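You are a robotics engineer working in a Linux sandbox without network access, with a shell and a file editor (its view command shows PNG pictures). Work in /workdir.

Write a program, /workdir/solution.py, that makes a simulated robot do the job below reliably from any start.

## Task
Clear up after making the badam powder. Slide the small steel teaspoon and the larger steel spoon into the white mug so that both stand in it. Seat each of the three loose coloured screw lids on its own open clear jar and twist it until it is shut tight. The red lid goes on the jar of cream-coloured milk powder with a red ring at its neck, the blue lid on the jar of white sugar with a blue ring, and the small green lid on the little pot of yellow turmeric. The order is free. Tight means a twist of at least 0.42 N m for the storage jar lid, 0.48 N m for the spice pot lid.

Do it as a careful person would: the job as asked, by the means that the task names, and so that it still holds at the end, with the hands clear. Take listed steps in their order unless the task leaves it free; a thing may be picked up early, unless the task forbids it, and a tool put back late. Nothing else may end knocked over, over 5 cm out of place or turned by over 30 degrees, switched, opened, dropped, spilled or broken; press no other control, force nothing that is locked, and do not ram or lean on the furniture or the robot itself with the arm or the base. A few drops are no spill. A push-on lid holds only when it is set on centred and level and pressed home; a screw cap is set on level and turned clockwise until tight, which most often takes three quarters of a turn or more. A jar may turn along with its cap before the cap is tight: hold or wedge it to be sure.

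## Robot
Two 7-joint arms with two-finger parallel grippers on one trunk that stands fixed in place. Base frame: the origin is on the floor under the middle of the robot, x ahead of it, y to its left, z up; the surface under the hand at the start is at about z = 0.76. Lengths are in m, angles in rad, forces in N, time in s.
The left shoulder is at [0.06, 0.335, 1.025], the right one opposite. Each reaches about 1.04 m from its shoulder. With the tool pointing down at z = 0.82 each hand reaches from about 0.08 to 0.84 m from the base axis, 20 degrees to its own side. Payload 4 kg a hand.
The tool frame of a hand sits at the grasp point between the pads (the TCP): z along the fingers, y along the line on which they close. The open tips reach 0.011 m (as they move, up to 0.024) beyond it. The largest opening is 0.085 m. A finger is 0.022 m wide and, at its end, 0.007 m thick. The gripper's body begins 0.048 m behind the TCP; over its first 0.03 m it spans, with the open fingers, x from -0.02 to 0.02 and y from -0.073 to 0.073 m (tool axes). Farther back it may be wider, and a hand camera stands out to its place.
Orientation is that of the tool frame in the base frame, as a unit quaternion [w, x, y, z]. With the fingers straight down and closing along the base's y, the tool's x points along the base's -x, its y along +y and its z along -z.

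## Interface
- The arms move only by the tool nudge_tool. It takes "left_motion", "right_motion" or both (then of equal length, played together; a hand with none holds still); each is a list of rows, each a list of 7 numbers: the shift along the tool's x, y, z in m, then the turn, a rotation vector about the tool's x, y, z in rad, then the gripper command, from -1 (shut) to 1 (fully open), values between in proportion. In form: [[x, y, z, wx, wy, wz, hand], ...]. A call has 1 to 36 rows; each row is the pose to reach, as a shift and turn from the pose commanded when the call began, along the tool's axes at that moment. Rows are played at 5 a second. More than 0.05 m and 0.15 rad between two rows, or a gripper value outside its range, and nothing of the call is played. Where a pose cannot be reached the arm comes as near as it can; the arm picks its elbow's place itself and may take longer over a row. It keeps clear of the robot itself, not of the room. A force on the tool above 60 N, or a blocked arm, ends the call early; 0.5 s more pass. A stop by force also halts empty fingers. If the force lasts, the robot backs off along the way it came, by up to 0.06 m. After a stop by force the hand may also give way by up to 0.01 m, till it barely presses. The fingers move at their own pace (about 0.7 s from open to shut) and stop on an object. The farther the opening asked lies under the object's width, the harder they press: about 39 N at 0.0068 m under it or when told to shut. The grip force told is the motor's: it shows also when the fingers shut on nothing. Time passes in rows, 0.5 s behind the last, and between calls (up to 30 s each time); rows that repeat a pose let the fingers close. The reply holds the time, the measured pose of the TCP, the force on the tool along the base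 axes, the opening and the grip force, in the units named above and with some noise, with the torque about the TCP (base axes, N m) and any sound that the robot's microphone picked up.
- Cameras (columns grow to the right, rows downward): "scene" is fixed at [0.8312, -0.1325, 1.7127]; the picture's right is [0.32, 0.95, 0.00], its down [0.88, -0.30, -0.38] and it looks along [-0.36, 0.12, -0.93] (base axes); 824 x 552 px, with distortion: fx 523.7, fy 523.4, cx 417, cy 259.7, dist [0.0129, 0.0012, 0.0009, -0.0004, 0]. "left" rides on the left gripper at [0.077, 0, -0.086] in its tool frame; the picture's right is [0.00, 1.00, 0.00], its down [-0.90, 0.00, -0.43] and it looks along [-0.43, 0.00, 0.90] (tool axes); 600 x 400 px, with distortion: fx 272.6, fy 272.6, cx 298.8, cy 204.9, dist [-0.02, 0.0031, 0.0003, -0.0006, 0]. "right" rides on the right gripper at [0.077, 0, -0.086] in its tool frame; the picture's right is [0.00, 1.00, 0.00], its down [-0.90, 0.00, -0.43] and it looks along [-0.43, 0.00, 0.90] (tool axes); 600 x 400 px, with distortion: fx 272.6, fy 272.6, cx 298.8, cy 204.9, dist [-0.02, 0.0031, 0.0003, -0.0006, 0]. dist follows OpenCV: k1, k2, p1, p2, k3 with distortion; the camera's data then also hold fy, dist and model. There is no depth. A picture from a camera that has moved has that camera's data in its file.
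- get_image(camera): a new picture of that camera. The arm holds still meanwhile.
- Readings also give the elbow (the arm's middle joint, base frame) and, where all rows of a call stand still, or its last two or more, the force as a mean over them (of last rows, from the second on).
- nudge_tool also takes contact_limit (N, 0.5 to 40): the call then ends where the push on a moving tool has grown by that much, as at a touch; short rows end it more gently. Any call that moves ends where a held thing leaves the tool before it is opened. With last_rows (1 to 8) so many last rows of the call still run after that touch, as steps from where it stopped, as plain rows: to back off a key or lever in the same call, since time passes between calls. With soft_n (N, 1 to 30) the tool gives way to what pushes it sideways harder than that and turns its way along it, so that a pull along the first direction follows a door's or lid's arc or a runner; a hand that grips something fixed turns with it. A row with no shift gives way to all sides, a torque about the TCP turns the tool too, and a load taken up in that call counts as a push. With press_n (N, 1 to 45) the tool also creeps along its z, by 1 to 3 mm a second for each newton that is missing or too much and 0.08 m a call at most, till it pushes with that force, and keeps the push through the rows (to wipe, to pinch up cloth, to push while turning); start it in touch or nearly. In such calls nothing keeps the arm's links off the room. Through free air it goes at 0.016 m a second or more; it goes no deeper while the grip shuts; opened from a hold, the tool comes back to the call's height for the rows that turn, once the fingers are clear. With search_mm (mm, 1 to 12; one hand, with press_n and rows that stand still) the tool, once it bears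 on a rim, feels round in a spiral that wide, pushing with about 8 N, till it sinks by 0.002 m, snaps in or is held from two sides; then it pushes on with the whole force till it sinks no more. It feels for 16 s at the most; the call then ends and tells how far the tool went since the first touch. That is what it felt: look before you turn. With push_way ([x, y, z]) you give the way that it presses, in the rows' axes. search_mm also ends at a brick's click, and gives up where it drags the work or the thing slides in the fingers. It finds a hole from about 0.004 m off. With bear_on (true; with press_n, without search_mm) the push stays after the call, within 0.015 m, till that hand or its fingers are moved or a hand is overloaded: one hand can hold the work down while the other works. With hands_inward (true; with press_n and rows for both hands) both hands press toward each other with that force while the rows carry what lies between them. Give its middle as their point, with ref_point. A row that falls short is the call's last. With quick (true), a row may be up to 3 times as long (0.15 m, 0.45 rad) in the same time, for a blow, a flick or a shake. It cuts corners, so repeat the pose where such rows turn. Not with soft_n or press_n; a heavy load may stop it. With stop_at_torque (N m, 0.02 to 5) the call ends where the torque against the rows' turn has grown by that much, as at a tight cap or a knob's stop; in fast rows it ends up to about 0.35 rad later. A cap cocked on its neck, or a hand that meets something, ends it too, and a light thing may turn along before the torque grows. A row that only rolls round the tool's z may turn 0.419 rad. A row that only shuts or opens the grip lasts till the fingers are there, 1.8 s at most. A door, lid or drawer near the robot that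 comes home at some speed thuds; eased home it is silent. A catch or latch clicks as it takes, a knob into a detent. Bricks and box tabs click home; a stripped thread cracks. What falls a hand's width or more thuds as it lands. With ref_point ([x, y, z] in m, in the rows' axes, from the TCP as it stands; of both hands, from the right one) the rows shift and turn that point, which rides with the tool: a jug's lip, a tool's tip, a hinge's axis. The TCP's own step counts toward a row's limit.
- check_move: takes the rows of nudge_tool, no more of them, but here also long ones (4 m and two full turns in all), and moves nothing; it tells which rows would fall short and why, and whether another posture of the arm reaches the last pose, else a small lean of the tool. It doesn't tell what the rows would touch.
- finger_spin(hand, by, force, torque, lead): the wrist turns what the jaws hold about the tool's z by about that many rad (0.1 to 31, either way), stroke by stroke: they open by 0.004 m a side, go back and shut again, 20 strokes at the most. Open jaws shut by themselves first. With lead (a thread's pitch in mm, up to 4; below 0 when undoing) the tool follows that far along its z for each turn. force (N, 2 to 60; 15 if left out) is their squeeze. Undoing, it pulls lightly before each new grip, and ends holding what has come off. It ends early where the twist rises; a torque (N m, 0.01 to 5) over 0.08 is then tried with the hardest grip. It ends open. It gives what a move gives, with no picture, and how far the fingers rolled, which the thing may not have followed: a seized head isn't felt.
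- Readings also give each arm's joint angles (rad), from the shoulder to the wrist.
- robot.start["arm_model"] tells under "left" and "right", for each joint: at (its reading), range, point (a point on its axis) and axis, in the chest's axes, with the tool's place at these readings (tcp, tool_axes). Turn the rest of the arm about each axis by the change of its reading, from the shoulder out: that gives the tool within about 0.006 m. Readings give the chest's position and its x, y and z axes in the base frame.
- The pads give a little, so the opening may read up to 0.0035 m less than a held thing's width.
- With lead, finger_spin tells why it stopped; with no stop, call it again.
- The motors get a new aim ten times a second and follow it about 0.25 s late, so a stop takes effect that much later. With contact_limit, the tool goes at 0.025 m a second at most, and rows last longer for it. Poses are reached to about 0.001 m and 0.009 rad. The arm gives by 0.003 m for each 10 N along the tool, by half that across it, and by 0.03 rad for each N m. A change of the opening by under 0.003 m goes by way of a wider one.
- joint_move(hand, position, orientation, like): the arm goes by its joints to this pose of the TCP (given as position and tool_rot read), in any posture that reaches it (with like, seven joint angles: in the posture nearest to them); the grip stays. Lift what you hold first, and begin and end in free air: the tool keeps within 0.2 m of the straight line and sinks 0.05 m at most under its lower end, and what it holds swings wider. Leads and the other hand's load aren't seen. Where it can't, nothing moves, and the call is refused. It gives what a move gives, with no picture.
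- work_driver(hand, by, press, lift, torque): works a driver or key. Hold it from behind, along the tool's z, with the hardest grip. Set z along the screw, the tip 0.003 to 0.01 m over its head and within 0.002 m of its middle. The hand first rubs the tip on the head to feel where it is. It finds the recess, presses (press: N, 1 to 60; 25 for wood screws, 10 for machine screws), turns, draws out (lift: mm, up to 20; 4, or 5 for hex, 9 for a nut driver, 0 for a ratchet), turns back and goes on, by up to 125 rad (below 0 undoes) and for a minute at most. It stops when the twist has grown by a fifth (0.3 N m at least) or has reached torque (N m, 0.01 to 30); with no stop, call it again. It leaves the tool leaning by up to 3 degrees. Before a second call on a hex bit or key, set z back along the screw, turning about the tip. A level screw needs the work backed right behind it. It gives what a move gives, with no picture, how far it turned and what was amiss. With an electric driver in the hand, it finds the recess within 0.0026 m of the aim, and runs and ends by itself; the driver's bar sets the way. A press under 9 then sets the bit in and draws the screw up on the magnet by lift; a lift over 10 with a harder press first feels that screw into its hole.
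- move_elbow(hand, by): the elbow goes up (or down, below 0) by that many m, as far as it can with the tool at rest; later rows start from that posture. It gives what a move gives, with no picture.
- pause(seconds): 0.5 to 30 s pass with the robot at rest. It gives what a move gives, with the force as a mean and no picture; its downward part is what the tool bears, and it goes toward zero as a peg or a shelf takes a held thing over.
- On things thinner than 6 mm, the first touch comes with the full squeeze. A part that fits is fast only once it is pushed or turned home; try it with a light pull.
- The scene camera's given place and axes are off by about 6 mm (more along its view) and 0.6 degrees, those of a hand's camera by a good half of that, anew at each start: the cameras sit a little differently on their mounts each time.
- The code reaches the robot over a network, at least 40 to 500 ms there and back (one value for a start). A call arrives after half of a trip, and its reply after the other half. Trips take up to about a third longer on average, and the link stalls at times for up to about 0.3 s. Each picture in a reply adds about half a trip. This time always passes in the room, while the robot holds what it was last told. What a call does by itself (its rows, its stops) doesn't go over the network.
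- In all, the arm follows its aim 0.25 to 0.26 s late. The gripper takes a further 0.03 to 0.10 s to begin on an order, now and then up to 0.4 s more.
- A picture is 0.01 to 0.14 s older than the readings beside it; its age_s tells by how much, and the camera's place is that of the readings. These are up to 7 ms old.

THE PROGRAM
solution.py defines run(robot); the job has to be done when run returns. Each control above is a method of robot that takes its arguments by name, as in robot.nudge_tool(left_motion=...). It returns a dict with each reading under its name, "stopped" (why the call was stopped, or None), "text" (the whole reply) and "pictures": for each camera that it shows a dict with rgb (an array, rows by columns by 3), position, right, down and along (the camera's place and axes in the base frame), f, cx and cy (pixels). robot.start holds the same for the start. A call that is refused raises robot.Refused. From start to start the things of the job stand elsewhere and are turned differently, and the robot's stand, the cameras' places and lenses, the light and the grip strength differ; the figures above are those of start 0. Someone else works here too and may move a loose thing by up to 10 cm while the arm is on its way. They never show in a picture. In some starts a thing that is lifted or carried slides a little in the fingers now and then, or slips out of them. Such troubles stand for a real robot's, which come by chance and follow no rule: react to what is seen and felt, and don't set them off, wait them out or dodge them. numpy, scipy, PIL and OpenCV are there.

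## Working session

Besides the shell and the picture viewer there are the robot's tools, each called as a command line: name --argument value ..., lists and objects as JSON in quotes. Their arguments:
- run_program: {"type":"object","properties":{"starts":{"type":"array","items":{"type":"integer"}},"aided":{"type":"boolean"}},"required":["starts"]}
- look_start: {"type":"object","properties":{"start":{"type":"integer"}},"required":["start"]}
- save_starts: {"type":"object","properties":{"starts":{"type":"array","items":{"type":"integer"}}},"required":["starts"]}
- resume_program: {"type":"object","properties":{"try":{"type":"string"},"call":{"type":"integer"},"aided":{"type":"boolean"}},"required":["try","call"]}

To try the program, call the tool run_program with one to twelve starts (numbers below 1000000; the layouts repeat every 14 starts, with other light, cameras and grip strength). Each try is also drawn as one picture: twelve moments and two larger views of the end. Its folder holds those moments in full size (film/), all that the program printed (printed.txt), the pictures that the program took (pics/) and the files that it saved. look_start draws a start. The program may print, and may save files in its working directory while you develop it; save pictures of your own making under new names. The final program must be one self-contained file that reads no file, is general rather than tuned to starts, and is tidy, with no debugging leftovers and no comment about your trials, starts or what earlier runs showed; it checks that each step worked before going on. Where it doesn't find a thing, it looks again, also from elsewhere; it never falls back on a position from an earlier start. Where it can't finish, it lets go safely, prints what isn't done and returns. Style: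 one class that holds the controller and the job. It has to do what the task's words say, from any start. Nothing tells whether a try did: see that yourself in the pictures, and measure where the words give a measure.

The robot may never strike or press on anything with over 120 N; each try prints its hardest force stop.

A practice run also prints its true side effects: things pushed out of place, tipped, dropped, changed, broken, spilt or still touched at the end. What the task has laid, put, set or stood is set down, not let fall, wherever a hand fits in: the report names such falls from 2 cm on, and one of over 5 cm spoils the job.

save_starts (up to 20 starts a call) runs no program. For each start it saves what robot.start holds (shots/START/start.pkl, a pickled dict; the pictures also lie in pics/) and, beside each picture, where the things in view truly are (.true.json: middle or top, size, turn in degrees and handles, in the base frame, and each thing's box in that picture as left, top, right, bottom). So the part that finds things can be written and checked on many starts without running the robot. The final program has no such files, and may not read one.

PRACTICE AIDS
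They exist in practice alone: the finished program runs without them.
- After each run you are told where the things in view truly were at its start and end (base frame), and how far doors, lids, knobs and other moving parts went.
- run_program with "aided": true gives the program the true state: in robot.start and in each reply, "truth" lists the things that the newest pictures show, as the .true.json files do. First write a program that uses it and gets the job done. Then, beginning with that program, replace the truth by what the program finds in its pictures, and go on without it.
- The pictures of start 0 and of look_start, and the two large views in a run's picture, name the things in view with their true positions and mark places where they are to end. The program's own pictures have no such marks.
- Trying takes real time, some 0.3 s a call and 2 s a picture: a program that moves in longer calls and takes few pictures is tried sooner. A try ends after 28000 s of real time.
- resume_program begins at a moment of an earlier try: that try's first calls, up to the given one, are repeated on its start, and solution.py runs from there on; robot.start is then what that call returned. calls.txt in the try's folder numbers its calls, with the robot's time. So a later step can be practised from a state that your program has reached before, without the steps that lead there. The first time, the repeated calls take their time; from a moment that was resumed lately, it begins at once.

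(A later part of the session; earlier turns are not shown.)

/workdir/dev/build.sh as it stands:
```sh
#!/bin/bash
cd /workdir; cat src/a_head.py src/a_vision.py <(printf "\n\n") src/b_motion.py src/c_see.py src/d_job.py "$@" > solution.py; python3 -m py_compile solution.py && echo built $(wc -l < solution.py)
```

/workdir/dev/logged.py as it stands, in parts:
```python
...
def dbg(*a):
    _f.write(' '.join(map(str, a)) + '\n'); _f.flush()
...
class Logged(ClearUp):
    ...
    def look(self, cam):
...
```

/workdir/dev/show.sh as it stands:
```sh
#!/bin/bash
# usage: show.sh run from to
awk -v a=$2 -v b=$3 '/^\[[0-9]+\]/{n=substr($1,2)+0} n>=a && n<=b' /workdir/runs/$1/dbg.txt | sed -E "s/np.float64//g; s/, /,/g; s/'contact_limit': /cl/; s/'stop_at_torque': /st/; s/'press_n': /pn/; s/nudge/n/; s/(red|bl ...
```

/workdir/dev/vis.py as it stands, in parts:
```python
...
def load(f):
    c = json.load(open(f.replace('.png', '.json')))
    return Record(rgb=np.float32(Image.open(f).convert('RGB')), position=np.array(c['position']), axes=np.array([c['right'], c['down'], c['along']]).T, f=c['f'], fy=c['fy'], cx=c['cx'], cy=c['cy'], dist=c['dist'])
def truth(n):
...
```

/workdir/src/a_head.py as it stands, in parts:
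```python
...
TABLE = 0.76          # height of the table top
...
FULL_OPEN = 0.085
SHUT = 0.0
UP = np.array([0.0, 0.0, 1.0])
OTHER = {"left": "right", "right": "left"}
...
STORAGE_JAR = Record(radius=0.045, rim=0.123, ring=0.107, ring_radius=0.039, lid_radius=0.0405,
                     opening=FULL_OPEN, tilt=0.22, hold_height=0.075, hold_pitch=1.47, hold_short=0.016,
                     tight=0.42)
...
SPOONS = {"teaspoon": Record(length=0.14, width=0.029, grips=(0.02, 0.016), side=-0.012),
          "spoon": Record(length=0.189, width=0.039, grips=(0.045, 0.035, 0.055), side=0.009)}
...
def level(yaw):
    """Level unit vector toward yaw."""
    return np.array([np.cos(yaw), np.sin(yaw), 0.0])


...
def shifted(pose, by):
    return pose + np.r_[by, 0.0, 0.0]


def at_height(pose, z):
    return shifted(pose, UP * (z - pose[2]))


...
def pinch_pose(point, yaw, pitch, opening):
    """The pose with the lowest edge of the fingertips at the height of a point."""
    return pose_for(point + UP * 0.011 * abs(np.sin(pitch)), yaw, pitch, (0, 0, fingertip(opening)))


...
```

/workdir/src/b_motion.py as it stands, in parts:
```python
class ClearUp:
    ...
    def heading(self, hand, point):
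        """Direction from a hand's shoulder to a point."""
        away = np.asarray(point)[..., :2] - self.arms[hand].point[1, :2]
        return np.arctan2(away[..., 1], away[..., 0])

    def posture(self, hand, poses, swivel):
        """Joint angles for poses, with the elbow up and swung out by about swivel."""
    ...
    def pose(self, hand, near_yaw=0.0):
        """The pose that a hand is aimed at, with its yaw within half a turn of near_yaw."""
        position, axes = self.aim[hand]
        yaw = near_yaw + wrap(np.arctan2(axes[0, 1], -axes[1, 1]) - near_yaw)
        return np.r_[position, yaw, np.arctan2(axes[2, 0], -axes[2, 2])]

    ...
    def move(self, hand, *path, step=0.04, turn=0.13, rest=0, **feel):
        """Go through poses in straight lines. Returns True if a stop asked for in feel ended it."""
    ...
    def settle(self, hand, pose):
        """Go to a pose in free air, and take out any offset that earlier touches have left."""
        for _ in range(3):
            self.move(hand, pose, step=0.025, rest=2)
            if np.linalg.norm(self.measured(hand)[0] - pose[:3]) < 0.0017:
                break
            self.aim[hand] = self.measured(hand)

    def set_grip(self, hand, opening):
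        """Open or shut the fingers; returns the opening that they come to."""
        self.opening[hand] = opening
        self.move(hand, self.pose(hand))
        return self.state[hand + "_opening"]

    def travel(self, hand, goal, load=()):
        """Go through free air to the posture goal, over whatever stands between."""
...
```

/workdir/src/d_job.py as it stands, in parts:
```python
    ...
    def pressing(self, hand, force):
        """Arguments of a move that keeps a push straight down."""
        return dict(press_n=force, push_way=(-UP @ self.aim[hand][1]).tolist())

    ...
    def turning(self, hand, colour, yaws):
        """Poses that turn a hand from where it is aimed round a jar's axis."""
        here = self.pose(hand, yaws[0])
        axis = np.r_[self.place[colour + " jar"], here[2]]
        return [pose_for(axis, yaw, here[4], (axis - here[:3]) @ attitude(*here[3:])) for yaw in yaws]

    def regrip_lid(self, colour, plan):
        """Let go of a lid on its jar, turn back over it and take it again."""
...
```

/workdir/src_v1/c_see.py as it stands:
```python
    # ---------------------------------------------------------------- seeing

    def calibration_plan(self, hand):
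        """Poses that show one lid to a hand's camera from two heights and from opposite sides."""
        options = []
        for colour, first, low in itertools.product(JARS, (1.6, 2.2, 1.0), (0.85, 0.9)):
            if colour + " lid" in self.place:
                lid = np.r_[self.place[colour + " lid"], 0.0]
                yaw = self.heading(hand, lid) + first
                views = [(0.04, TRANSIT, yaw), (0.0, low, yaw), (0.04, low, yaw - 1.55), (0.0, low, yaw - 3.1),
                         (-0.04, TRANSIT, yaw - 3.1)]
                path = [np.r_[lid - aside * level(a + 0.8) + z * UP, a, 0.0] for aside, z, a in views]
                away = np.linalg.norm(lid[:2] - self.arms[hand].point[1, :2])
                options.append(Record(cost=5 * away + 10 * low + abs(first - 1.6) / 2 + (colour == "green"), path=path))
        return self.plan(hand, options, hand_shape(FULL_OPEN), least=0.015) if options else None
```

```bash
cd /workdir; dev/show.sh 018_start0 216 320 | grep -v "spot .* err \[" 
```

```text
[216] 44.9 n l p=[ .6748 -.0012 .9063] y=.41 pi=.20 F=[.8,1.1,-.4] T=[.01,.0,-.01] o=.0853 g=.1 | lid[.679,-.002,.879] y-4 t0 | jar[.679,-.002,.821] y-112 t0
[217] 442.1 n l p=[ .6782 -.0003 .9091] y=.40 pi=.20 F=[.2,-.1,.2] T=[.0,-.01,-.01] o=.0853 g=.0 | lid[.679,-.002,.879] y-4 t0 | jar[.679,-.002,.821] y-112 t0
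[218] 443.4 n l p=[ .6784 -.0002 .8889] y=.40 pi=.20 F=[.7,-.3,.9] T=[.01,.02,.0] o=.0853 g=.0 {cl3} | lid[.679,-.002,.879] y-4 t0 | jar[.679,-.002,.821] y-112 t0
[219] 444.9 n l p=[ .679 -.0006 .8899] y=.40 pi=.20 F=[-.7,.4,-.6] T=[.01,-.02,.04] o=.0796 g=38.7 | lid[.678,-.001,.879] y-4 t0 | jar[.678,-.001,.822] y-111 t0
[220] 449.9 joint r p=[ .5041 -.0955 .99 ] y=.49 pi=.70 F=[-.4,-.4,.9] T=[.0,.02,.06] o=.0684 g=.0 dq=.03 | lid[.678,-.001,.879] y-4 t0 | jar[.678,-.001,.821] y-111 t0
[221] 452.4 n r p=[ .6134 -.0348 .8478] y=.50 pi=1.24 F=[1.0,-.2,.1] T=[-.03,.04,.01] o=.0852 g=.1 | lid[.678,-.001,.879] y-4 t0 | jar[.678,-.001,.821] y-111 t0
[222] 453.7 n r p=[ .6408 -.0196 .8348] y=.50 pi=1.47 F=[-.7,.0,.4] T=[.03,.01,.01] o=.0852 g=.1 | lid[.678,-.001,.879] y-4 t0 | jar[.678,-.001,.821] y-111 t0
[223] 455.7 n r p=[ .6625 -.0093 .834 ] y=.50 pi=1.47 F=[.6,.0,-.4] T=[-.05,-.01,.03] o=.0855 g=.2 {cl4} | lid[.68,.0,.879] y-4 t0 | jar[.681,.0,.822] y-111 t0 stop
[224] 456.6 n r p=[ .6617 -.0098 .8344] y=.50 pi=1.47 F=[.4,.3,1.6] T=[-.19,-.01,.3] o=.0847 g=34.8 | lid[.68,.0,.88] y-4 t0 | jar[.681,.001,.822] y-112 t0
[225] 457.7 n l p=[.6853 .0047 .8904] y=.27 pi=.22 F=[2.2,.9,-.2] T=[-.06,-.19,-.36] o=.0796 g=38.3 {st.2,pn5} | lid[.685,.005,.88] y-11 t1 | jar[.686,.005,.822] y-117 t1 stop
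[226] 459.3 n l p=[.687 .0049 .8905] y=.18 pi=.22 F=[6.6,-.2,.4] T=[.03,-.2,.34] o=.0796 g=38.8 | lid[.686,.005,.88] y-17 t1 | jar[.687,.005,.822] y-122 t1
[227] 46.8 n l p=[.6883 .0052 .8904] y=.08 pi=.22 F=[.5,.5,-.5] T=[-.01,.0,-.02] o=.0796 g=38.3 | lid[.688,.005,.88] y-22 t1 | jar[.689,.006,.822] y-128 t1 STOP stopped in row 5 (right hand): the held thing left the tool; the comm
PRINT Setback: the left hand stopped short: stopped in row 5 (right hand): the held thing left the tool; the commanded pose is now the measured one.
[228] 462.0 n r p=[ .6584 -.0102 .8341] y=.49 pi=1.48 F=[.5,.1,-.7] T=[-.01,.01,-.01] o=.0852 g=.0 | lid[.687,.004,.88] y-22 t1 | jar[.688,.005,.822] y-128 t1
[229] 463.3 n l p=[.6883 .0043 .8904] y=.08 pi=.22 F=[.0,-.4,.9] T=[.02,-.04,-.01] o=.0852 g=.1 | lid[.689,.005,.879] y-22 t0 | jar[.689,.005,.821] y-127 t0
[230] 466.5 n r p=[ .499 -.0948 .9902] y=.49 pi=.70 F=[.6,1.2,-.4] T=[.05,-.03,-.01] o=.0852 g=.1 | lid[.689,.005,.879] y-22 t0 | jar[.689,.005,.821] y-127 t0
[231] 47.4 joint r p=[ .3095 -.4531 1.0601] y=-.00 pi=.25 F=[-.5,.0,1.0] T=[-.01,-.03,.03] o=.0852 g=.0 dq=.01 | lid[.689,.005,.879] y-22 t0 | jar[.689,.005,.821] y-127 t0
[232] 471.6 n l p=[.6736 .0029 .9496] y=.08 pi=.22 F=[.3,.4,-.6] T=[.01,-.03,-.02] o=.0852 g=.2 | lid[.689,.005,.879] y-22 t0 | jar[.689,.005,.821] y-127 t0
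[233] 472.6 n l p=[.6743 .0028 .9891] y=.08 pi=.22 F=[1.0,-.9,-.3] T=[-.02,-.02,.0] o=.0852 g=.1 | lid[.689,.005,.879] y-22 t0 | jar[.689,.005,.821] y-127 t0
[234] 477.2 joint l p=[.3096 .453 1.0604] y=.00 pi=.25 F=[-.2,1.1,-.5] T=[-.01,-.01,.01] o=.0852 g=.0 dq=.01 | lid[.689,.005,.879] y-22 t0 | jar[.689,.005,.821] y-127 t0
[235] picture scene
=== spoon teaspoon
[236] 488.7 joint l p=[.5847 .0353 1.0103] y=2.10 pi=-.00 F=[-.8,.9,-.6] T=[-.05,.0,.0] o=.0852 g=.0 dq=.06 | teaspoon [.601,-.014,.767] y-70 t0 | mug [.878,.071,.767] y170 t0
[237] 489.8 n l p=[.5842 .036 .9506] y=2.10 pi=.00 F=[-.1,.9,-.4] T=[-.01,-.03,.01] o=.0852 g=.0 | teaspoon [.601,-.014,.767] y-70 t0 | mug [.878,.071,.767] y170 t0
[238] picture left
[239] 492.1 n l p=[.5838 .0365 .8913] y=2.11 pi=.00 F=[-.2,-.6,-.2] T=[.0,-.02,.02] o=.0852 g=.1 | teaspoon [.601,-.014,.767] y-70 t0 | mug [.878,.071,.767] y170 t0
[240] picture left
 plan {'cost': (1.527),'along': (.02),'lean': (.0),'askew': (.2),'gap': (.011)} left
[241] 493.9 n l p=[.584 .0364 .8917] y=2.11 pi=.00 F=[.6,.8,.5] T=[.04,.0,-.02] o=.0318 g=.1 | teaspoon [.601,-.014,.767] y-70 t0 | mug [.878,.071,.767] y170 t0
[242] 495.7 n l p=[.5847 .0344 .8029] y=2.13 pi=-.00 F=[.6,.2,-.4] T=[.01,-.01,.03] o=.0318 g=.0 | teaspoon [.601,-.014,.767] y-70 t0 | mug [.878,.071,.767] y170 t0
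[243] 497.4 n l p=[.5844 .0344 .7833] y=2.12 pi=.00 F=[-.2,-.1,1.3] T=[.02,.0,-.01] o=.0318 g=.0 {cl2} | teaspoon [.601,-.014,.767] y-70 t0 | mug [.878,.071,.767] y170 t0 stop
[244] 498.6 n l p=[.5851 .0335 .7866] y=2.13 pi=-.00 F=[-1.3,.3,5.7] T=[-.01,.04,.06] o=.0036 g=34.2 | teaspoon [.613,-.008,.77] y-62 t87 | mug [.878,.071,.767] y170 t0
[245] 499.8 n l p=[.5853 .0305 .7977] y=2.12 pi=.00 F=[-.5,-.4,-.6] T=[.0,-.01,.0] o=.0036 g=34.3 | teaspoon [.613,-.011,.781] y-63 t87 in[-5. 2. 17.] | mug [.878,.071,.767] y170 t0
[246] 502.0 n l p=[.5856 .0319 1.0091] y=2.13 pi=.00 F=[.5,.0,-.9] T=[.02,.05,.0] o=.0036 g=34.1 | teaspoon [.613,-.01,.992] y-63 t87 in[-5. 1. 17.] | mug [.878,.071,.767] y170 t0
[247] 51.9 joint l p=[.7252 .1197 1.0275] y=-.31 pi=.80 F=[-.8,.5,-.2] T=[-.03,-.02,-.04] o=.0036 g=33.7 dq=.05 | teaspoon [.703,.126,.98] y157 t90 in[-5. 1. 17.] | mug [.878,.071,.767] y170 t0
[248] picture left
[249] 513.6 n l p=[.8981 .0576 .9986] y=-.32 pi=1.27 F=[.4,-.4,-.5] T=[.0,-.03,.01] o=.0036 g=35.1 | teaspoon [.899,.056,.946] y151 t93 in[-5. 1. 17.] | mug [.878,.071,.767] y170 t0
[250] 519.2 n l p=[.8839 .0564 .8844] y=-.32 pi=1.27 F=[.0,-.1,.8] T=[-.01,.03,.01] o=.0036 g=33.9 {cl2} | teaspoon [.883,.055,.832] y151 t92 in[-5. 1. 15.] | mug [.878,.071,.767] y170 t0 stop
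[251] 52.0 n l p=[.8836 .0561 .8852] y=-.32 pi=1.28 F=[-.4,.1,-.2] T=[.04,.01,.03] o=.0321 g=.0 | teaspoon [.886,.062,.825] y171 t59 | mug [.878,.071,.767] y170 t0
[252] 521.2 n l p=[.8837 .0563 .8857] y=-.32 pi=1.28 F=[-.7,-.7,-.3] T=[.05,.02,-.03] o=.0321 g=.0 | teaspoon [.886,.062,.825] y171 t59 | mug [.878,.071,.767] y170 t0
[253] 522.2 n l p=[.8475 .0677 .8969] y=-.32 pi=1.28 F=[.2,-.3,.9] T=[-.03,.04,-.01] o=.0321 g=.1 | teaspoon [.886,.062,.825] y171 t59 | mug [.878,.071,.767] y170 t0
[254] 523.7 n l p=[.8461 .0677 .992 ] y=-.32 pi=1.28 F=[-.2,-.1,.1] T=[-.01,.01,-.03] o=.0321 g=.0 | teaspoon [.886,.062,.825] y171 t59 | mug [.878,.071,.767] y170 t0
[255] 529.2 joint l p=[.3098 .4525 1.0596] y=-.00 pi=.25 F=[-.1,-.1,.6] T=[.01,.03,.03] o=.0321 g=.0 dq=.01 | teaspoon [.886,.062,.825] y171 t59 | mug [.878,.071,.767] y170 t0
[256] picture scene
 spot teaspoon .2 err NONE scores [.29]
=== DONE teaspoon
[257] picture scene
=== jar red
[258] 536.9 joint r p=[ .6788 -.0021 1.0004] y=1.14 pi=.20 F=[.4,.2,-.1] T=[.0,-.01,-.01] o=.0852 g=.1 dq=.05 | lid[.689,.005,.879] y-22 t0 | jar[.689,.005,.821] y-127 t0
[259] 538.1 n r p=[ .6787 -. .9614] y=1.15 pi=.20 F=[-.5,.1,.7] T=[-.01,.0,-.03] o=.0852 g=.1 | lid[.689,.005,.879] y-22 t0 | jar[.689,.005,.821] y-127 t0
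[260] picture right
[261] 539.6 n r p=[ .6793 -.0017 .9221] y=1.15 pi=.20 F=[-.1,.0,.5] T=[.0,-.02,.0] o=.0852 g=.1 | lid[.689,.005,.879] y-22 t0 | jar[.689,.005,.821] y-127 t0
[262] picture right
 plan {'cost': (1.567),'yaw': (1.146),'pitch': (.2),'sweep': (1.3),'gap': (.037)} right
[263] 541.0 n r p=[.688 .0053 .907 ] y=1.15 pi=.20 F=[-1.0,-.6,.1] T=[-.02,.01,.02] o=.0852 g=.1 | lid[.689,.005,.879] y-22 t0 | jar[.689,.005,.821] y-127 t0
[264] 542.1 n r p=[.6878 .0054 .9093] y=1.14 pi=.20 F=[-.4,.3,-.5] T=[-.02,-.04,.0] o=.0852 g=.0 | lid[.689,.005,.879] y-22 t0 | jar[.689,.005,.821] y-127 t0
[265] 543.5 n r p=[.6876 .0054 .8892] y=1.14 pi=.20 F=[-.5,.5,.2] T=[.01,.01,-.03] o=.0852 g=.1 {cl3} | lid[.689,.005,.879] y-22 t0 | jar[.689,.005,.821] y-127 t0
[266] 545.0 n r p=[.6877 .0056 .8901] y=1.14 pi=.20 F=[-.4,-.1,.3] T=[.01,-.02,.01] o=.0812 g=38.7 | lid[.688,.006,.879] y-22 t0 | jar[.688,.006,.822] y-127 t0
[267] 549.6 joint l p=[.5291 .1263 .9905] y=-.64 pi=.70 F=[.3,1.1,1.0] T=[.02,-.03,-.01] o=.0321 g=.0 dq=.01 | lid[.688,.006,.879] y-22 t0 | jar[.688,.006,.822] y-127 t0
[268] 551.9 n l p=[.6302 .0522 .846 ] y=-.64 pi=1.25 F=[1.0,.3,-.5] T=[.0,.03,.01] o=.0845 g=.1 | lid[.688,.006,.879] y-22 t0 | jar[.688,.006,.822] y-127 t0
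[269] 553.2 n l p=[.6539 .0334 .8347] y=-.64 pi=1.47 F=[-.2,-.4,.0] T=[.01,.03,.04] o=.0845 g=.1 | lid[.688,.006,.879] y-22 t0 | jar[.688,.006,.822] y-127 t0
[270] 555.3 n l p=[.6728 .0186 .8359] y=-.64 pi=1.47 F=[-1.1,-.9,-.2] T=[.02,-.01,-.03] o=.0845 g=.9 {cl4} | lid[.689,.006,.879] y-22 t0 | jar[.689,.006,.822] y-127 t0 stop
[271] 556.5 n l p=[.6726 .0184 .8357] y=-.64 pi=1.47 F=[-1.8,-1.3,-.8] T=[.04,-.04,-.11] o=.0837 g=3.7 | lid[.69,.005,.879] y-21 t0 | jar[.69,.005,.822] y-127 t0
[272] 557.4 n r p=[.6924 .0016 .8902] y=1.12 pi=.20 F=[3.7,-.1,.1] T=[-.1,-.07,-.23] o=.0812 g=38.2 {st.2,pn5} | lid[.693,.002,.879] y-23 t1 | jar[.693,.002,.822] y-127 t1 stop
[273] 559.0 n r p=[.6926 . .8901] y=1.02 pi=.20 F=[6.1,-2.6,-.1] T=[-.05,-.24,.45] o=.0812 g=39.1 | lid[.693,.0,.879] y-29 t0 | jar[.693,.0,.822] y-132 t0
[274] 56.4 n r p=[ .694 -.0007 .89 ] y=.96 pi=.21 F=[7.0,-2.2,-1.2] T=[-.14,-.31,.2] o=.0812 g=38.9 | lid[.694,.0,.88] y-32 t1 | jar[.695,.0,.822] y-136 t1
[275] 561.7 n r p=[ .6937 -.0013 .8902] y=.86 pi=.21 F=[1.3,-.2,-.4] T=[-.03,.04,-.01] o=.0812 g=38.8 | lid[.694,-.001,.88] y-37 t1 | jar[.695,-.001,.822] y-141 t1 STOP stopped in row 4 (left hand): the held thing left the tool; t
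PRINT Setback: the right hand stopped short: stopped in row 4 (left hand): the held thing left the tool; the commanded pose is now the measured one.
[276] 563.0 n r p=[ .6937 -.0012 .8901] y=.87 pi=.21 F=[-.1,-.9,.0] T=[-.02,-.02,.0] o=.0853 g=.0 | lid[.695,-.001,.879] y-37 t0 | jar[.695,-.001,.821] y-140 t0
[277] 566.1 n l p=[.5259 .1301 .9899] y=-.65 pi=.71 F=[-.3,.3,-.4] T=[.01,-.01,.0] o=.0774 g=.0 | lid[.695,-.001,.879] y-37 t0 | jar[.695,-.001,.821] y-140 t0
[278] 569.6 joint l p=[.3094 .4529 1.0601] y=-.00 pi=.25 F=[.9,.6,.1] T=[.02,.02,-.03] o=.0774 g=.1 dq=.02 | lid[.695,-.001,.879] y-37 t0 | jar[.695,-.001,.821] y-140 t0
[279] 57.9 n r p=[ .6872 -.0112 .9501] y=.87 pi=.21 F=[.0,.6,.2] T=[.01,-.01,.01] o=.0853 g=.0 | lid[.695,-.001,.879] y-37 t0 | jar[.695,-.001,.821] y-140 t0
[280] 572.1 n r p=[ .6866 -.0092 .9912] y=.87 pi=.21 F=[-.5,.1,.3] T=[.02,-.03,.04] o=.0853 g=.0 | lid[.695,-.001,.879] y-37 t0 | jar[.695,-.001,.821] y-140 t0
[281] 576.4 joint r p=[ .31 -.4529 1.06 ] y=.00 pi=.25 F=[-.1,.6,.5] T=[.0,-.02,.04] o=.0853 g=.1 dq=.01 | lid[.695,-.001,.879] y-37 t0 | jar[.695,-.001,.821] y-140 t0
[282] picture scene
=== jar red
[283] 582.4 joint r p=[.6872 .0052 1.0007] y=.65 pi=.20 F=[-.4,.0,1.5] T=[.01,-.03,.02] o=.0853 g=.1 dq=.04 | lid[.695,-.001,.879] y-37 t0 | jar[.695,-.001,.821] y-140 t0
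[284] 583.5 n r p=[.6854 .008 .9618] y=.65 pi=.21 F=[.2,.3,-.2] T=[-.02,-.01,.01] o=.0853 g=.0 | lid[.695,-.001,.879] y-37 t0 | jar[.695,-.001,.821] y-140 t0
[285] picture right
[286] 585.1 n r p=[.685 .0069 .9265] y=.65 pi=.21 F=[.4,-.7,-.1] T=[.0,-.02,-.01] o=.0853 g=.2 | lid[.695,-.001,.879] y-37 t0 | jar[.695,-.001,.821] y-140 t0
[287] picture right
 plan {'cost': (1.889),'yaw': (.648),'pitch': (.2),'sweep': (1.3),'gap': (.037)} right
[288] 586.4 n r p=[.6933 .0004 .9082] y=.65 pi=.21 F=[-.7,.7,.1] T=[-.01,-.01,.01] o=.0853 g=.0 | lid[.695,-.001,.879] y-37 t0 | jar[.695,-.001,.821] y-140 t0
[289] 587.6 n r p=[ .6952 -.0019 .9095] y=.65 pi=.19 F=[.4,.6,-.2] T=[.04,-.01,.0] o=.0853 g=.0 | lid[.695,-.001,.879] y-37 t0 | jar[.695,-.001,.821] y-140 t0
[290] 589.0 n r p=[ .695 -.003 .8892] y=.65 pi=.19 F=[-.3,-.3,-1.2] T=[.01,-.02,-.02] o=.0853 g=.2 {cl3} | lid[.695,-.001,.879] y-37 t0 | jar[.695,-.001,.821] y-140 t0
[291] 59.5 n r p=[ .6956 -.0031 .89 ] y=.65 pi=.19 F=[-1.5,.2,-.3] T=[.02,-.03,.04] o=.0802 g=39.2 | lid[.697,-.002,.879] y-37 t0 | jar[.697,-.002,.822] y-141 t0
[292] 597.1 joint l p=[.5009 .0448 .9901] y=-.23 pi=.70 F=[.1,.6,-.9] T=[.01,-.02,.01] o=.0774 g=.0 dq=.03 | lid[.697,-.002,.879] y-37 t0 | jar[.697,-.002,.821] y-141 t0
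[293] 599.4 n l p=[.6226 .0173 .8492] y=-.23 pi=1.25 F=[.1,.9,-.3] T=[-.04,.01,-.01] o=.0853 g=.1 | lid[.697,-.002,.879] y-37 t0 | jar[.697,-.002,.822] y-141 t0
[294] 60.8 n l p=[.6512 .0103 .8368] y=-.22 pi=1.47 F=[.2,.3,-.6] T=[-.05,.02,.02] o=.0853 g=.0 | lid[.697,-.002,.879] y-37 t0 | jar[.697,-.002,.821] y-141 t0
[295] 602.0 n l p=[.6535 .0106 .835 ] y=-.22 pi=1.47 F=[.0,-.6,.0] T=[-.01,-.02,.0] o=.0853 g=.1 | lid[.697,-.002,.879] y-37 t0 | jar[.697,-.002,.821] y-141 t0
[296] 604.0 n l p=[.6784 .0037 .8339] y=-.22 pi=1.47 F=[-1.1,-.2,-.4] T=[.01,.01,-.03] o=.0853 g=.2 {cl4} | lid[.698,-.001,.879] y-37 t0 | jar[.698,-.001,.822] y-140 t0 stop
[297] 605.3 n l p=[.6781 .0038 .8339] y=-.23 pi=1.47 F=[-2.3,-2.1,1.4] T=[.05,-.02,-.05] o=.0846 g=35.4 | lid[.698,-.001,.879] y-37 t1 | jar[.699,-.001,.822] y-140 t1
[298] 606.1 n r p=[ .6989 -.0037 .8902] y=.63 pi=.20 F=[3.3,.4,.5] T=[-.06,-.07,-.04] o=.0802 g=38.4 {st.2,pn5} | lid[.7,-.003,.879] y-38 t1 | jar[.701,-.003,.822] y-138 t1 stop
[299] 607.7 n r p=[ .6995 -.0047 .8904] y=.53 pi=.20 F=[4.4,-1.8,1.3] T=[-.07,-.16,.69] o=.0802 g=39.0 | lid[.701,-.004,.879] y-43 t1 | jar[.702,-.004,.822] y-142 t1
[300] 608.5 n r p=[ .6996 -.0045 .8904] y=.54 pi=.21 F=[4.5,-.4,.4] T=[-.02,-.18,.49] o=.0802 g=38.8 | lid[.701,-.004,.88] y-43 t1 | jar[.702,-.004,.822] y-141 t1
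[301] 61.1 n l p=[.676 .0045 .8339] y=-.26 pi=1.47 F=[.5,-.2,-.2] T=[.01,-.03,-.01] o=.085 g=.2 | lid[.699,-.002,.879] y-43 t0 | jar[.699,-.002,.822] y-142 t0
[302] 611.1 n r p=[ .6973 -.0029 .8896] y=.53 pi=.20 F=[.3,-.1,.1] T=[.01,.0,-.01] o=.0851 g=.1 | lid[.699,-.002,.879] y-44 t0 | jar[.699,-.002,.821] y-142 t0
[303] 614.3 n l p=[.5001 .0495 .9899] y=-.24 pi=.70 F=[.0,.2,-.2] T=[-.01,-.01,.03] o=.085 g=.0 | lid[.699,-.002,.879] y-44 t0 | jar[.699,-.002,.821] y-142 t0
[304] 62.3 joint l p=[.3103 .4523 1.0601] y=.00 pi=.25 F=[.1,.1,-.1] T=[.0,-.02,.0] o=.085 g=.0 dq=.02 | lid[.699,-.002,.879] y-44 t0 | jar[.699,-.002,.821] y-142 t0
[305] 621.9 n r p=[ .6965 -.0033 .9303] y=.53 pi=.20 F=[.2,.2,-1.1] T=[-.02,.03,.0] o=.0851 g=.0 | lid[.699,-.002,.879] y-44 t0 | jar[.699,-.002,.821] y-142 t0
[306] picture right
=== DONE red
[307] 623.2 n r p=[ .6902 -.007 .9692] y=.53 pi=.20 F=[.0,.0,-.2] T=[.0,-.03,-.05] o=.0851 g=.1 | lid[.699,-.002,.879] y-44 t0 | jar[.699,-.002,.821] y-142 t0
[308] 624.2 n r p=[ .6897 -.0078 .9906] y=.53 pi=.20 F=[-.3,-.1,-.8] T=[.0,.04,-.01] o=.0851 g=.0 | lid[.699,-.002,.879] y-44 t0 | jar[.699,-.002,.821] y-142 t0
[309] 628.5 joint r p=[ .31 -.4527 1.0599] y=.00 pi=.25 F=[-.4,.2,.4] T=[.0,-.03,.01] o=.0851 g=.1 dq=.02 | lid[.699,-.002,.879] y-44 t0 | jar[.699,-.002,.821] y-142 t0
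cpu 44.674136042
```

```bash
cd /workdir; grep -n "press_n\|bear_on" dev/e*.py dev/x*.py | cut -c1-220; ls runs; cat dev/x3.py | head -60
```

```text
dev/e2.py:20:    b.go(h,[(None,None)]*4,press_n=10); b.brief(h,'press',th)
dev/e2.py:23:        b.call('nudge_tool',right_motion=rows,press_n=10 if i<8 else 30,stop_at_torque=0.7); b.brief(h,'turn',th)
dev/e4.py:16:    b.go(h,[(None,None)]*3,press_n=6); b.brief(h,'press',th)
dev/e4.py:25:        b.call('nudge_tool',right_motion=rows,press_n=5,stop_at_torque=0.6); b.brief(h,'turn',th); print('      hold',b.s['left_wrist_force'],b.s['left_wrist_torque'],b.s['left_opening'],b.s['left_grasp_forc
dev/e6.py:17:        b.go(h,[(None,None)]*3,press_n=6); b.brief(h,'press',th)
dev/e6.py:24:        b.call('nudge_tool',right_motion=[[0,0,0,0,0,0.1*k,-1] for k in range(1,25)],press_n=4,stop_at_torque=0.2); b.brief(h,'turn',th)
dev/x2.py:20:            b.move(h, b.pose(h), press_n=8, search_mm=w)
002_start0
003_start0
004_start3
005_start3
006_start3
007_start3
008_start3
009_start3
010_start17
010_start3
010_start31
011_start4
012_start4
013_start0
014_start0
015_start0
016_start0
017_start0
018_start0

class X(Aided):
    def __init__(self, robot):
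        if 'arm_model' not in robot.start:
            robot.start['arm_model'] = pickle.load(open('/workdir/shots/0/start.pkl','rb'))['arm_model']
        super().__init__(robot)
def run(robot):
    b = X(robot); b.focus = ['blue lid', 'blue jar']
    b.opening['left'] = SHUT
    h = 'left'; b.load[h] = 1; jar = STORAGE_JAR
    on = b.lid_on_tool(jar, 0); yaw = 1.13; u = level(yaw); v = level(yaw + np.pi / 2)
    r = jar.lid_radius - 0.0035
    hook = on + [-r, 0, LID_HEIGHT]
    th = 0.22; depth = 0.0035
    for off in ((0, 2), (0, -3), (-2, 3), (2, -3), (0, 4), (-3, -3), (3, 3)):
        b.move(h, b.pose(h))
        rim = np.r_[np.array(b.true['blue jar']['centre'][:2]), TABLE + jar.rim] + (off[0] * u + off[1] * v) / 1000
        dbg('--- off', off)
        edge = rim - r * u
        A = pose_for(edge - 0.005 * u - UP * depth, yaw, th, hook)
        B = pose_for(edge + 0.004 * u - UP * depth, yaw, th, hook)
        C = pose_for(edge + 0.004 * u - UP * depth, yaw, 0, hook)
        b.move(h, shifted(A, UP * 0.012), step=0.01, rest=1)
        b.move(h, A, step=0.003, rest=1)
        b.move(h, B, step=0.002, rest=1)
        b.move(h, C, turn=0.03, rest=1)
        dbg("RESULT", off, "in" if b.measured(h)[0][2] < C[2] + 0.002 else "OUT"); b.move(h, shifted(C, UP * 0.016), step=0.004)
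        if b.true['blue jar']['centre'][2] > 0.826: dbg('captured'); break
```

```bash
cd /workdir; cat > dev/resume.py <<'EOF'


class Resumed(Logged):
    """Logged controller that can start in the middle of a try; places come from the truth."""
    def __init__(self, robot, start):
        if 'arm_model' not in robot.start:
            robot.start['arm_model'] = pickle.load(open(f'/workdir/shots/{start}/start.pkl', 'rb'))['arm_model']
        super().__init__(robot)
    def sync(self):
        self.look('scene')
        for n, t in self.true.items():
            self.place[n] = np.r_[t['centre'][:2], np.radians(t['yaw'])] if n in SPOONS else np.array(t['centre'][:2])
    def both(self, tag=''):
        s = self.state
        dbg('      ', tag, *[f"{h[0]}: p={np.array(s[h+'_position'])} F={s[h+'_wrist_force']} T={s[h+'_wrist_torque']}" for h in OTHER])
EOF
cat > dev/y1.py <<'EOF'

def run(robot):
    b = Resumed(robot, 0); b.focus = ['red lid', 'red jar']
    h, o = 'right', 'left'; b.opening[h] = SHUT
    b.true['red jar'] = dict(centre=[0.669, 0.006, 0.821], yaw=-91, tilt=0); b.true['blue jar'] = dict(centre=[0.68, 0.2, 0.821], yaw=-90, tilt=0)
    b.true['red lid'] = dict(centre=[0.669, 0.006, 0.882], yaw=-90, tilt=0); b.true['blue lid'] = dict(centre=[0.53, 0.3, 0.767], yaw=-90, tilt=0)
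    b.sync(); del b.place['red lid']; b.capped.add('red')
    b.mount[h] = np.array([-3.7, -2.3, -7.3, -3.8, 1.6, -2.3]) / 1000
    plan = Record(hand=h, yaw=1.854, sweep=2.7, pitch=0.0)
    for _ in range(3):
        arc = b.turning(h, 'red', np.arange(plan.yaw - 0.1, plan.yaw - plan.sweep - 0.01, -0.1))
        if b.move(h, *arc, stop_at_torque=0.15, **b.pressing(h, 12)): break
        b.regrip_lid('red', plan)
    for f in (5, 10, 20, 30):
        dbg('--- press', f)
        b.move(h, b.pose(h), rest=3, **b.pressing(h, f))
        b.move(h, *b.turning(h, 'red', [b.pose(h)[3] - 0.2]), turn=0.03, **b.pressing(h, f)); b.both()
    b.move(h, b.pose(h), rest=3, **b.pressing(h, 3))
    plan.yaw = 1.2
    b.regrip_lid('red', plan)
    # presser
    top = np.r_[b.place['red jar'], TABLE + STORAGE_JAR.rim + 0.0035]
    yaw = b.heading(o, top)
    dbg('presser yaw', yaw)
    b.set_grip(h, FULL_OPEN); b.move(h, shifted(b.pose(h), UP * 0.028), step=0.015)
    plan.yaw = yaw + 0.35
    b.regrip_lid('red', plan)
    b.opening[o] = 0.003
    b.move(o, b.pose(o))
    pitch = 1.3
    goal = pinch_pose(top, yaw, pitch, 0.0)
    far = at_height(shifted(goal, -0.12 * level(yaw)), 0.97); far[4] = 1.0
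    q, able = b.posture(o, far[None], np.zeros(1)); dbg(able)
    b.travel(o, q[0])
    b.move(o, shifted(goal, UP * 0.012 - 0.06 * level(yaw)), step=0.02)
    b.settle(o, shifted(goal, UP * 0.008))
    b.look('scene'); b.look(o)
    b.move(o, shifted(goal, -UP * 0.01), contact_limit=3); b.both()
    for f in (20, 40):
        dbg('--- presser', f)
        b.move(o, b.pose(o), rest=4, bear_on=True, **b.pressing(o, f)); b.both()
        for i in range(4):
            b.move(h, *b.turning(h, 'red', [b.pose(h)[3] - 0.08]), turn=0.04, rest=2); b.both()
    b.look('scene'); b.look(o)
EOF
dev/build.sh dev/logged.py dev/resume.py dev/y1.py
```

```text
built 1330
```

resume_program --try "018_start0" --call 51 --aided true

```text
start 0: the program ran to its end; ended at 246 s after 74 calls; force stops 0; side effects: milk powder jar/cap is still touched; picture: runs/019_start0/film.png
truly, at the start (base frame, m): teaspoon middle [0.587, -0.018, 0.767], turned -85.0 degrees; mug top [0.878, 0.071, 0.767], turned 170.0 degrees; spoon middle [0.484, 0.117, 0.769], turned -168.0 degrees; storage jar middle [0.67, 0.0, 0.821], turned -90.0 degrees; storage jar middle [0.68, 0.2, 0.821], turned -90.0 degrees; spice pot middle [0.645, -0.185, 0.804], turned 155.0 degrees; storage jar lid middle [0.5, -0.12, 0.767], turned -90.0 degrees; spice pot lid middle [0.55, -0.27, 0.767], turned -90.0 degrees; storage jar lid middle [0.53, 0.3, 0.767], turned -90.0 degrees; big grinder jar lid middle [0.721, -0.346, 0.78], turned -70.0 degrees; mug middle [0.86, 0.074, 0.807], turned 170.0 degrees
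truly, at the end (base frame, m): teaspoon middle [0.587, -0.018, 0.767], turned -85.0 degrees; mug top [0.878, 0.071, 0.767], turned 170.0 degrees; storage jar middle [0.676, 0.006, 0.821], turned -23.0 degrees; storage jar middle [0.68, 0.2, 0.821], turned -90.0 degrees; spice pot middle [0.645, -0.185, 0.804], turned 155.0 degrees; storage jar lid middle [0.676, 0.006, 0.879], turned 85.0 degrees; mug middle [0.86, 0.074, 0.807], turned 170.0 degrees; spice pot lid middle [0.55, -0.27, 0.767], turned -90.0 degrees; storage jar lid middle [0.53, 0.3, 0.767], turned -90.0 degrees; big grinder jar middle [0.97, -0.177, 0.833], turned -90.0 degrees; big grinder jar lid middle [0.721, -0.346, 0.78], turned -70.0 degrees; almond bowl middle [0.915, 0.37, 0.783], turned -90.0 degrees
truly, parts that move: kitchen scale tare button slides from 0 (shut) to 2 (open) mm: -0 at the start, -0 to -0 on the way, -0 at the end; dial turns from 0 (shut) to 355 (open) degrees: 0 at the start, 0 to 0 on the way, 0 at the end
```

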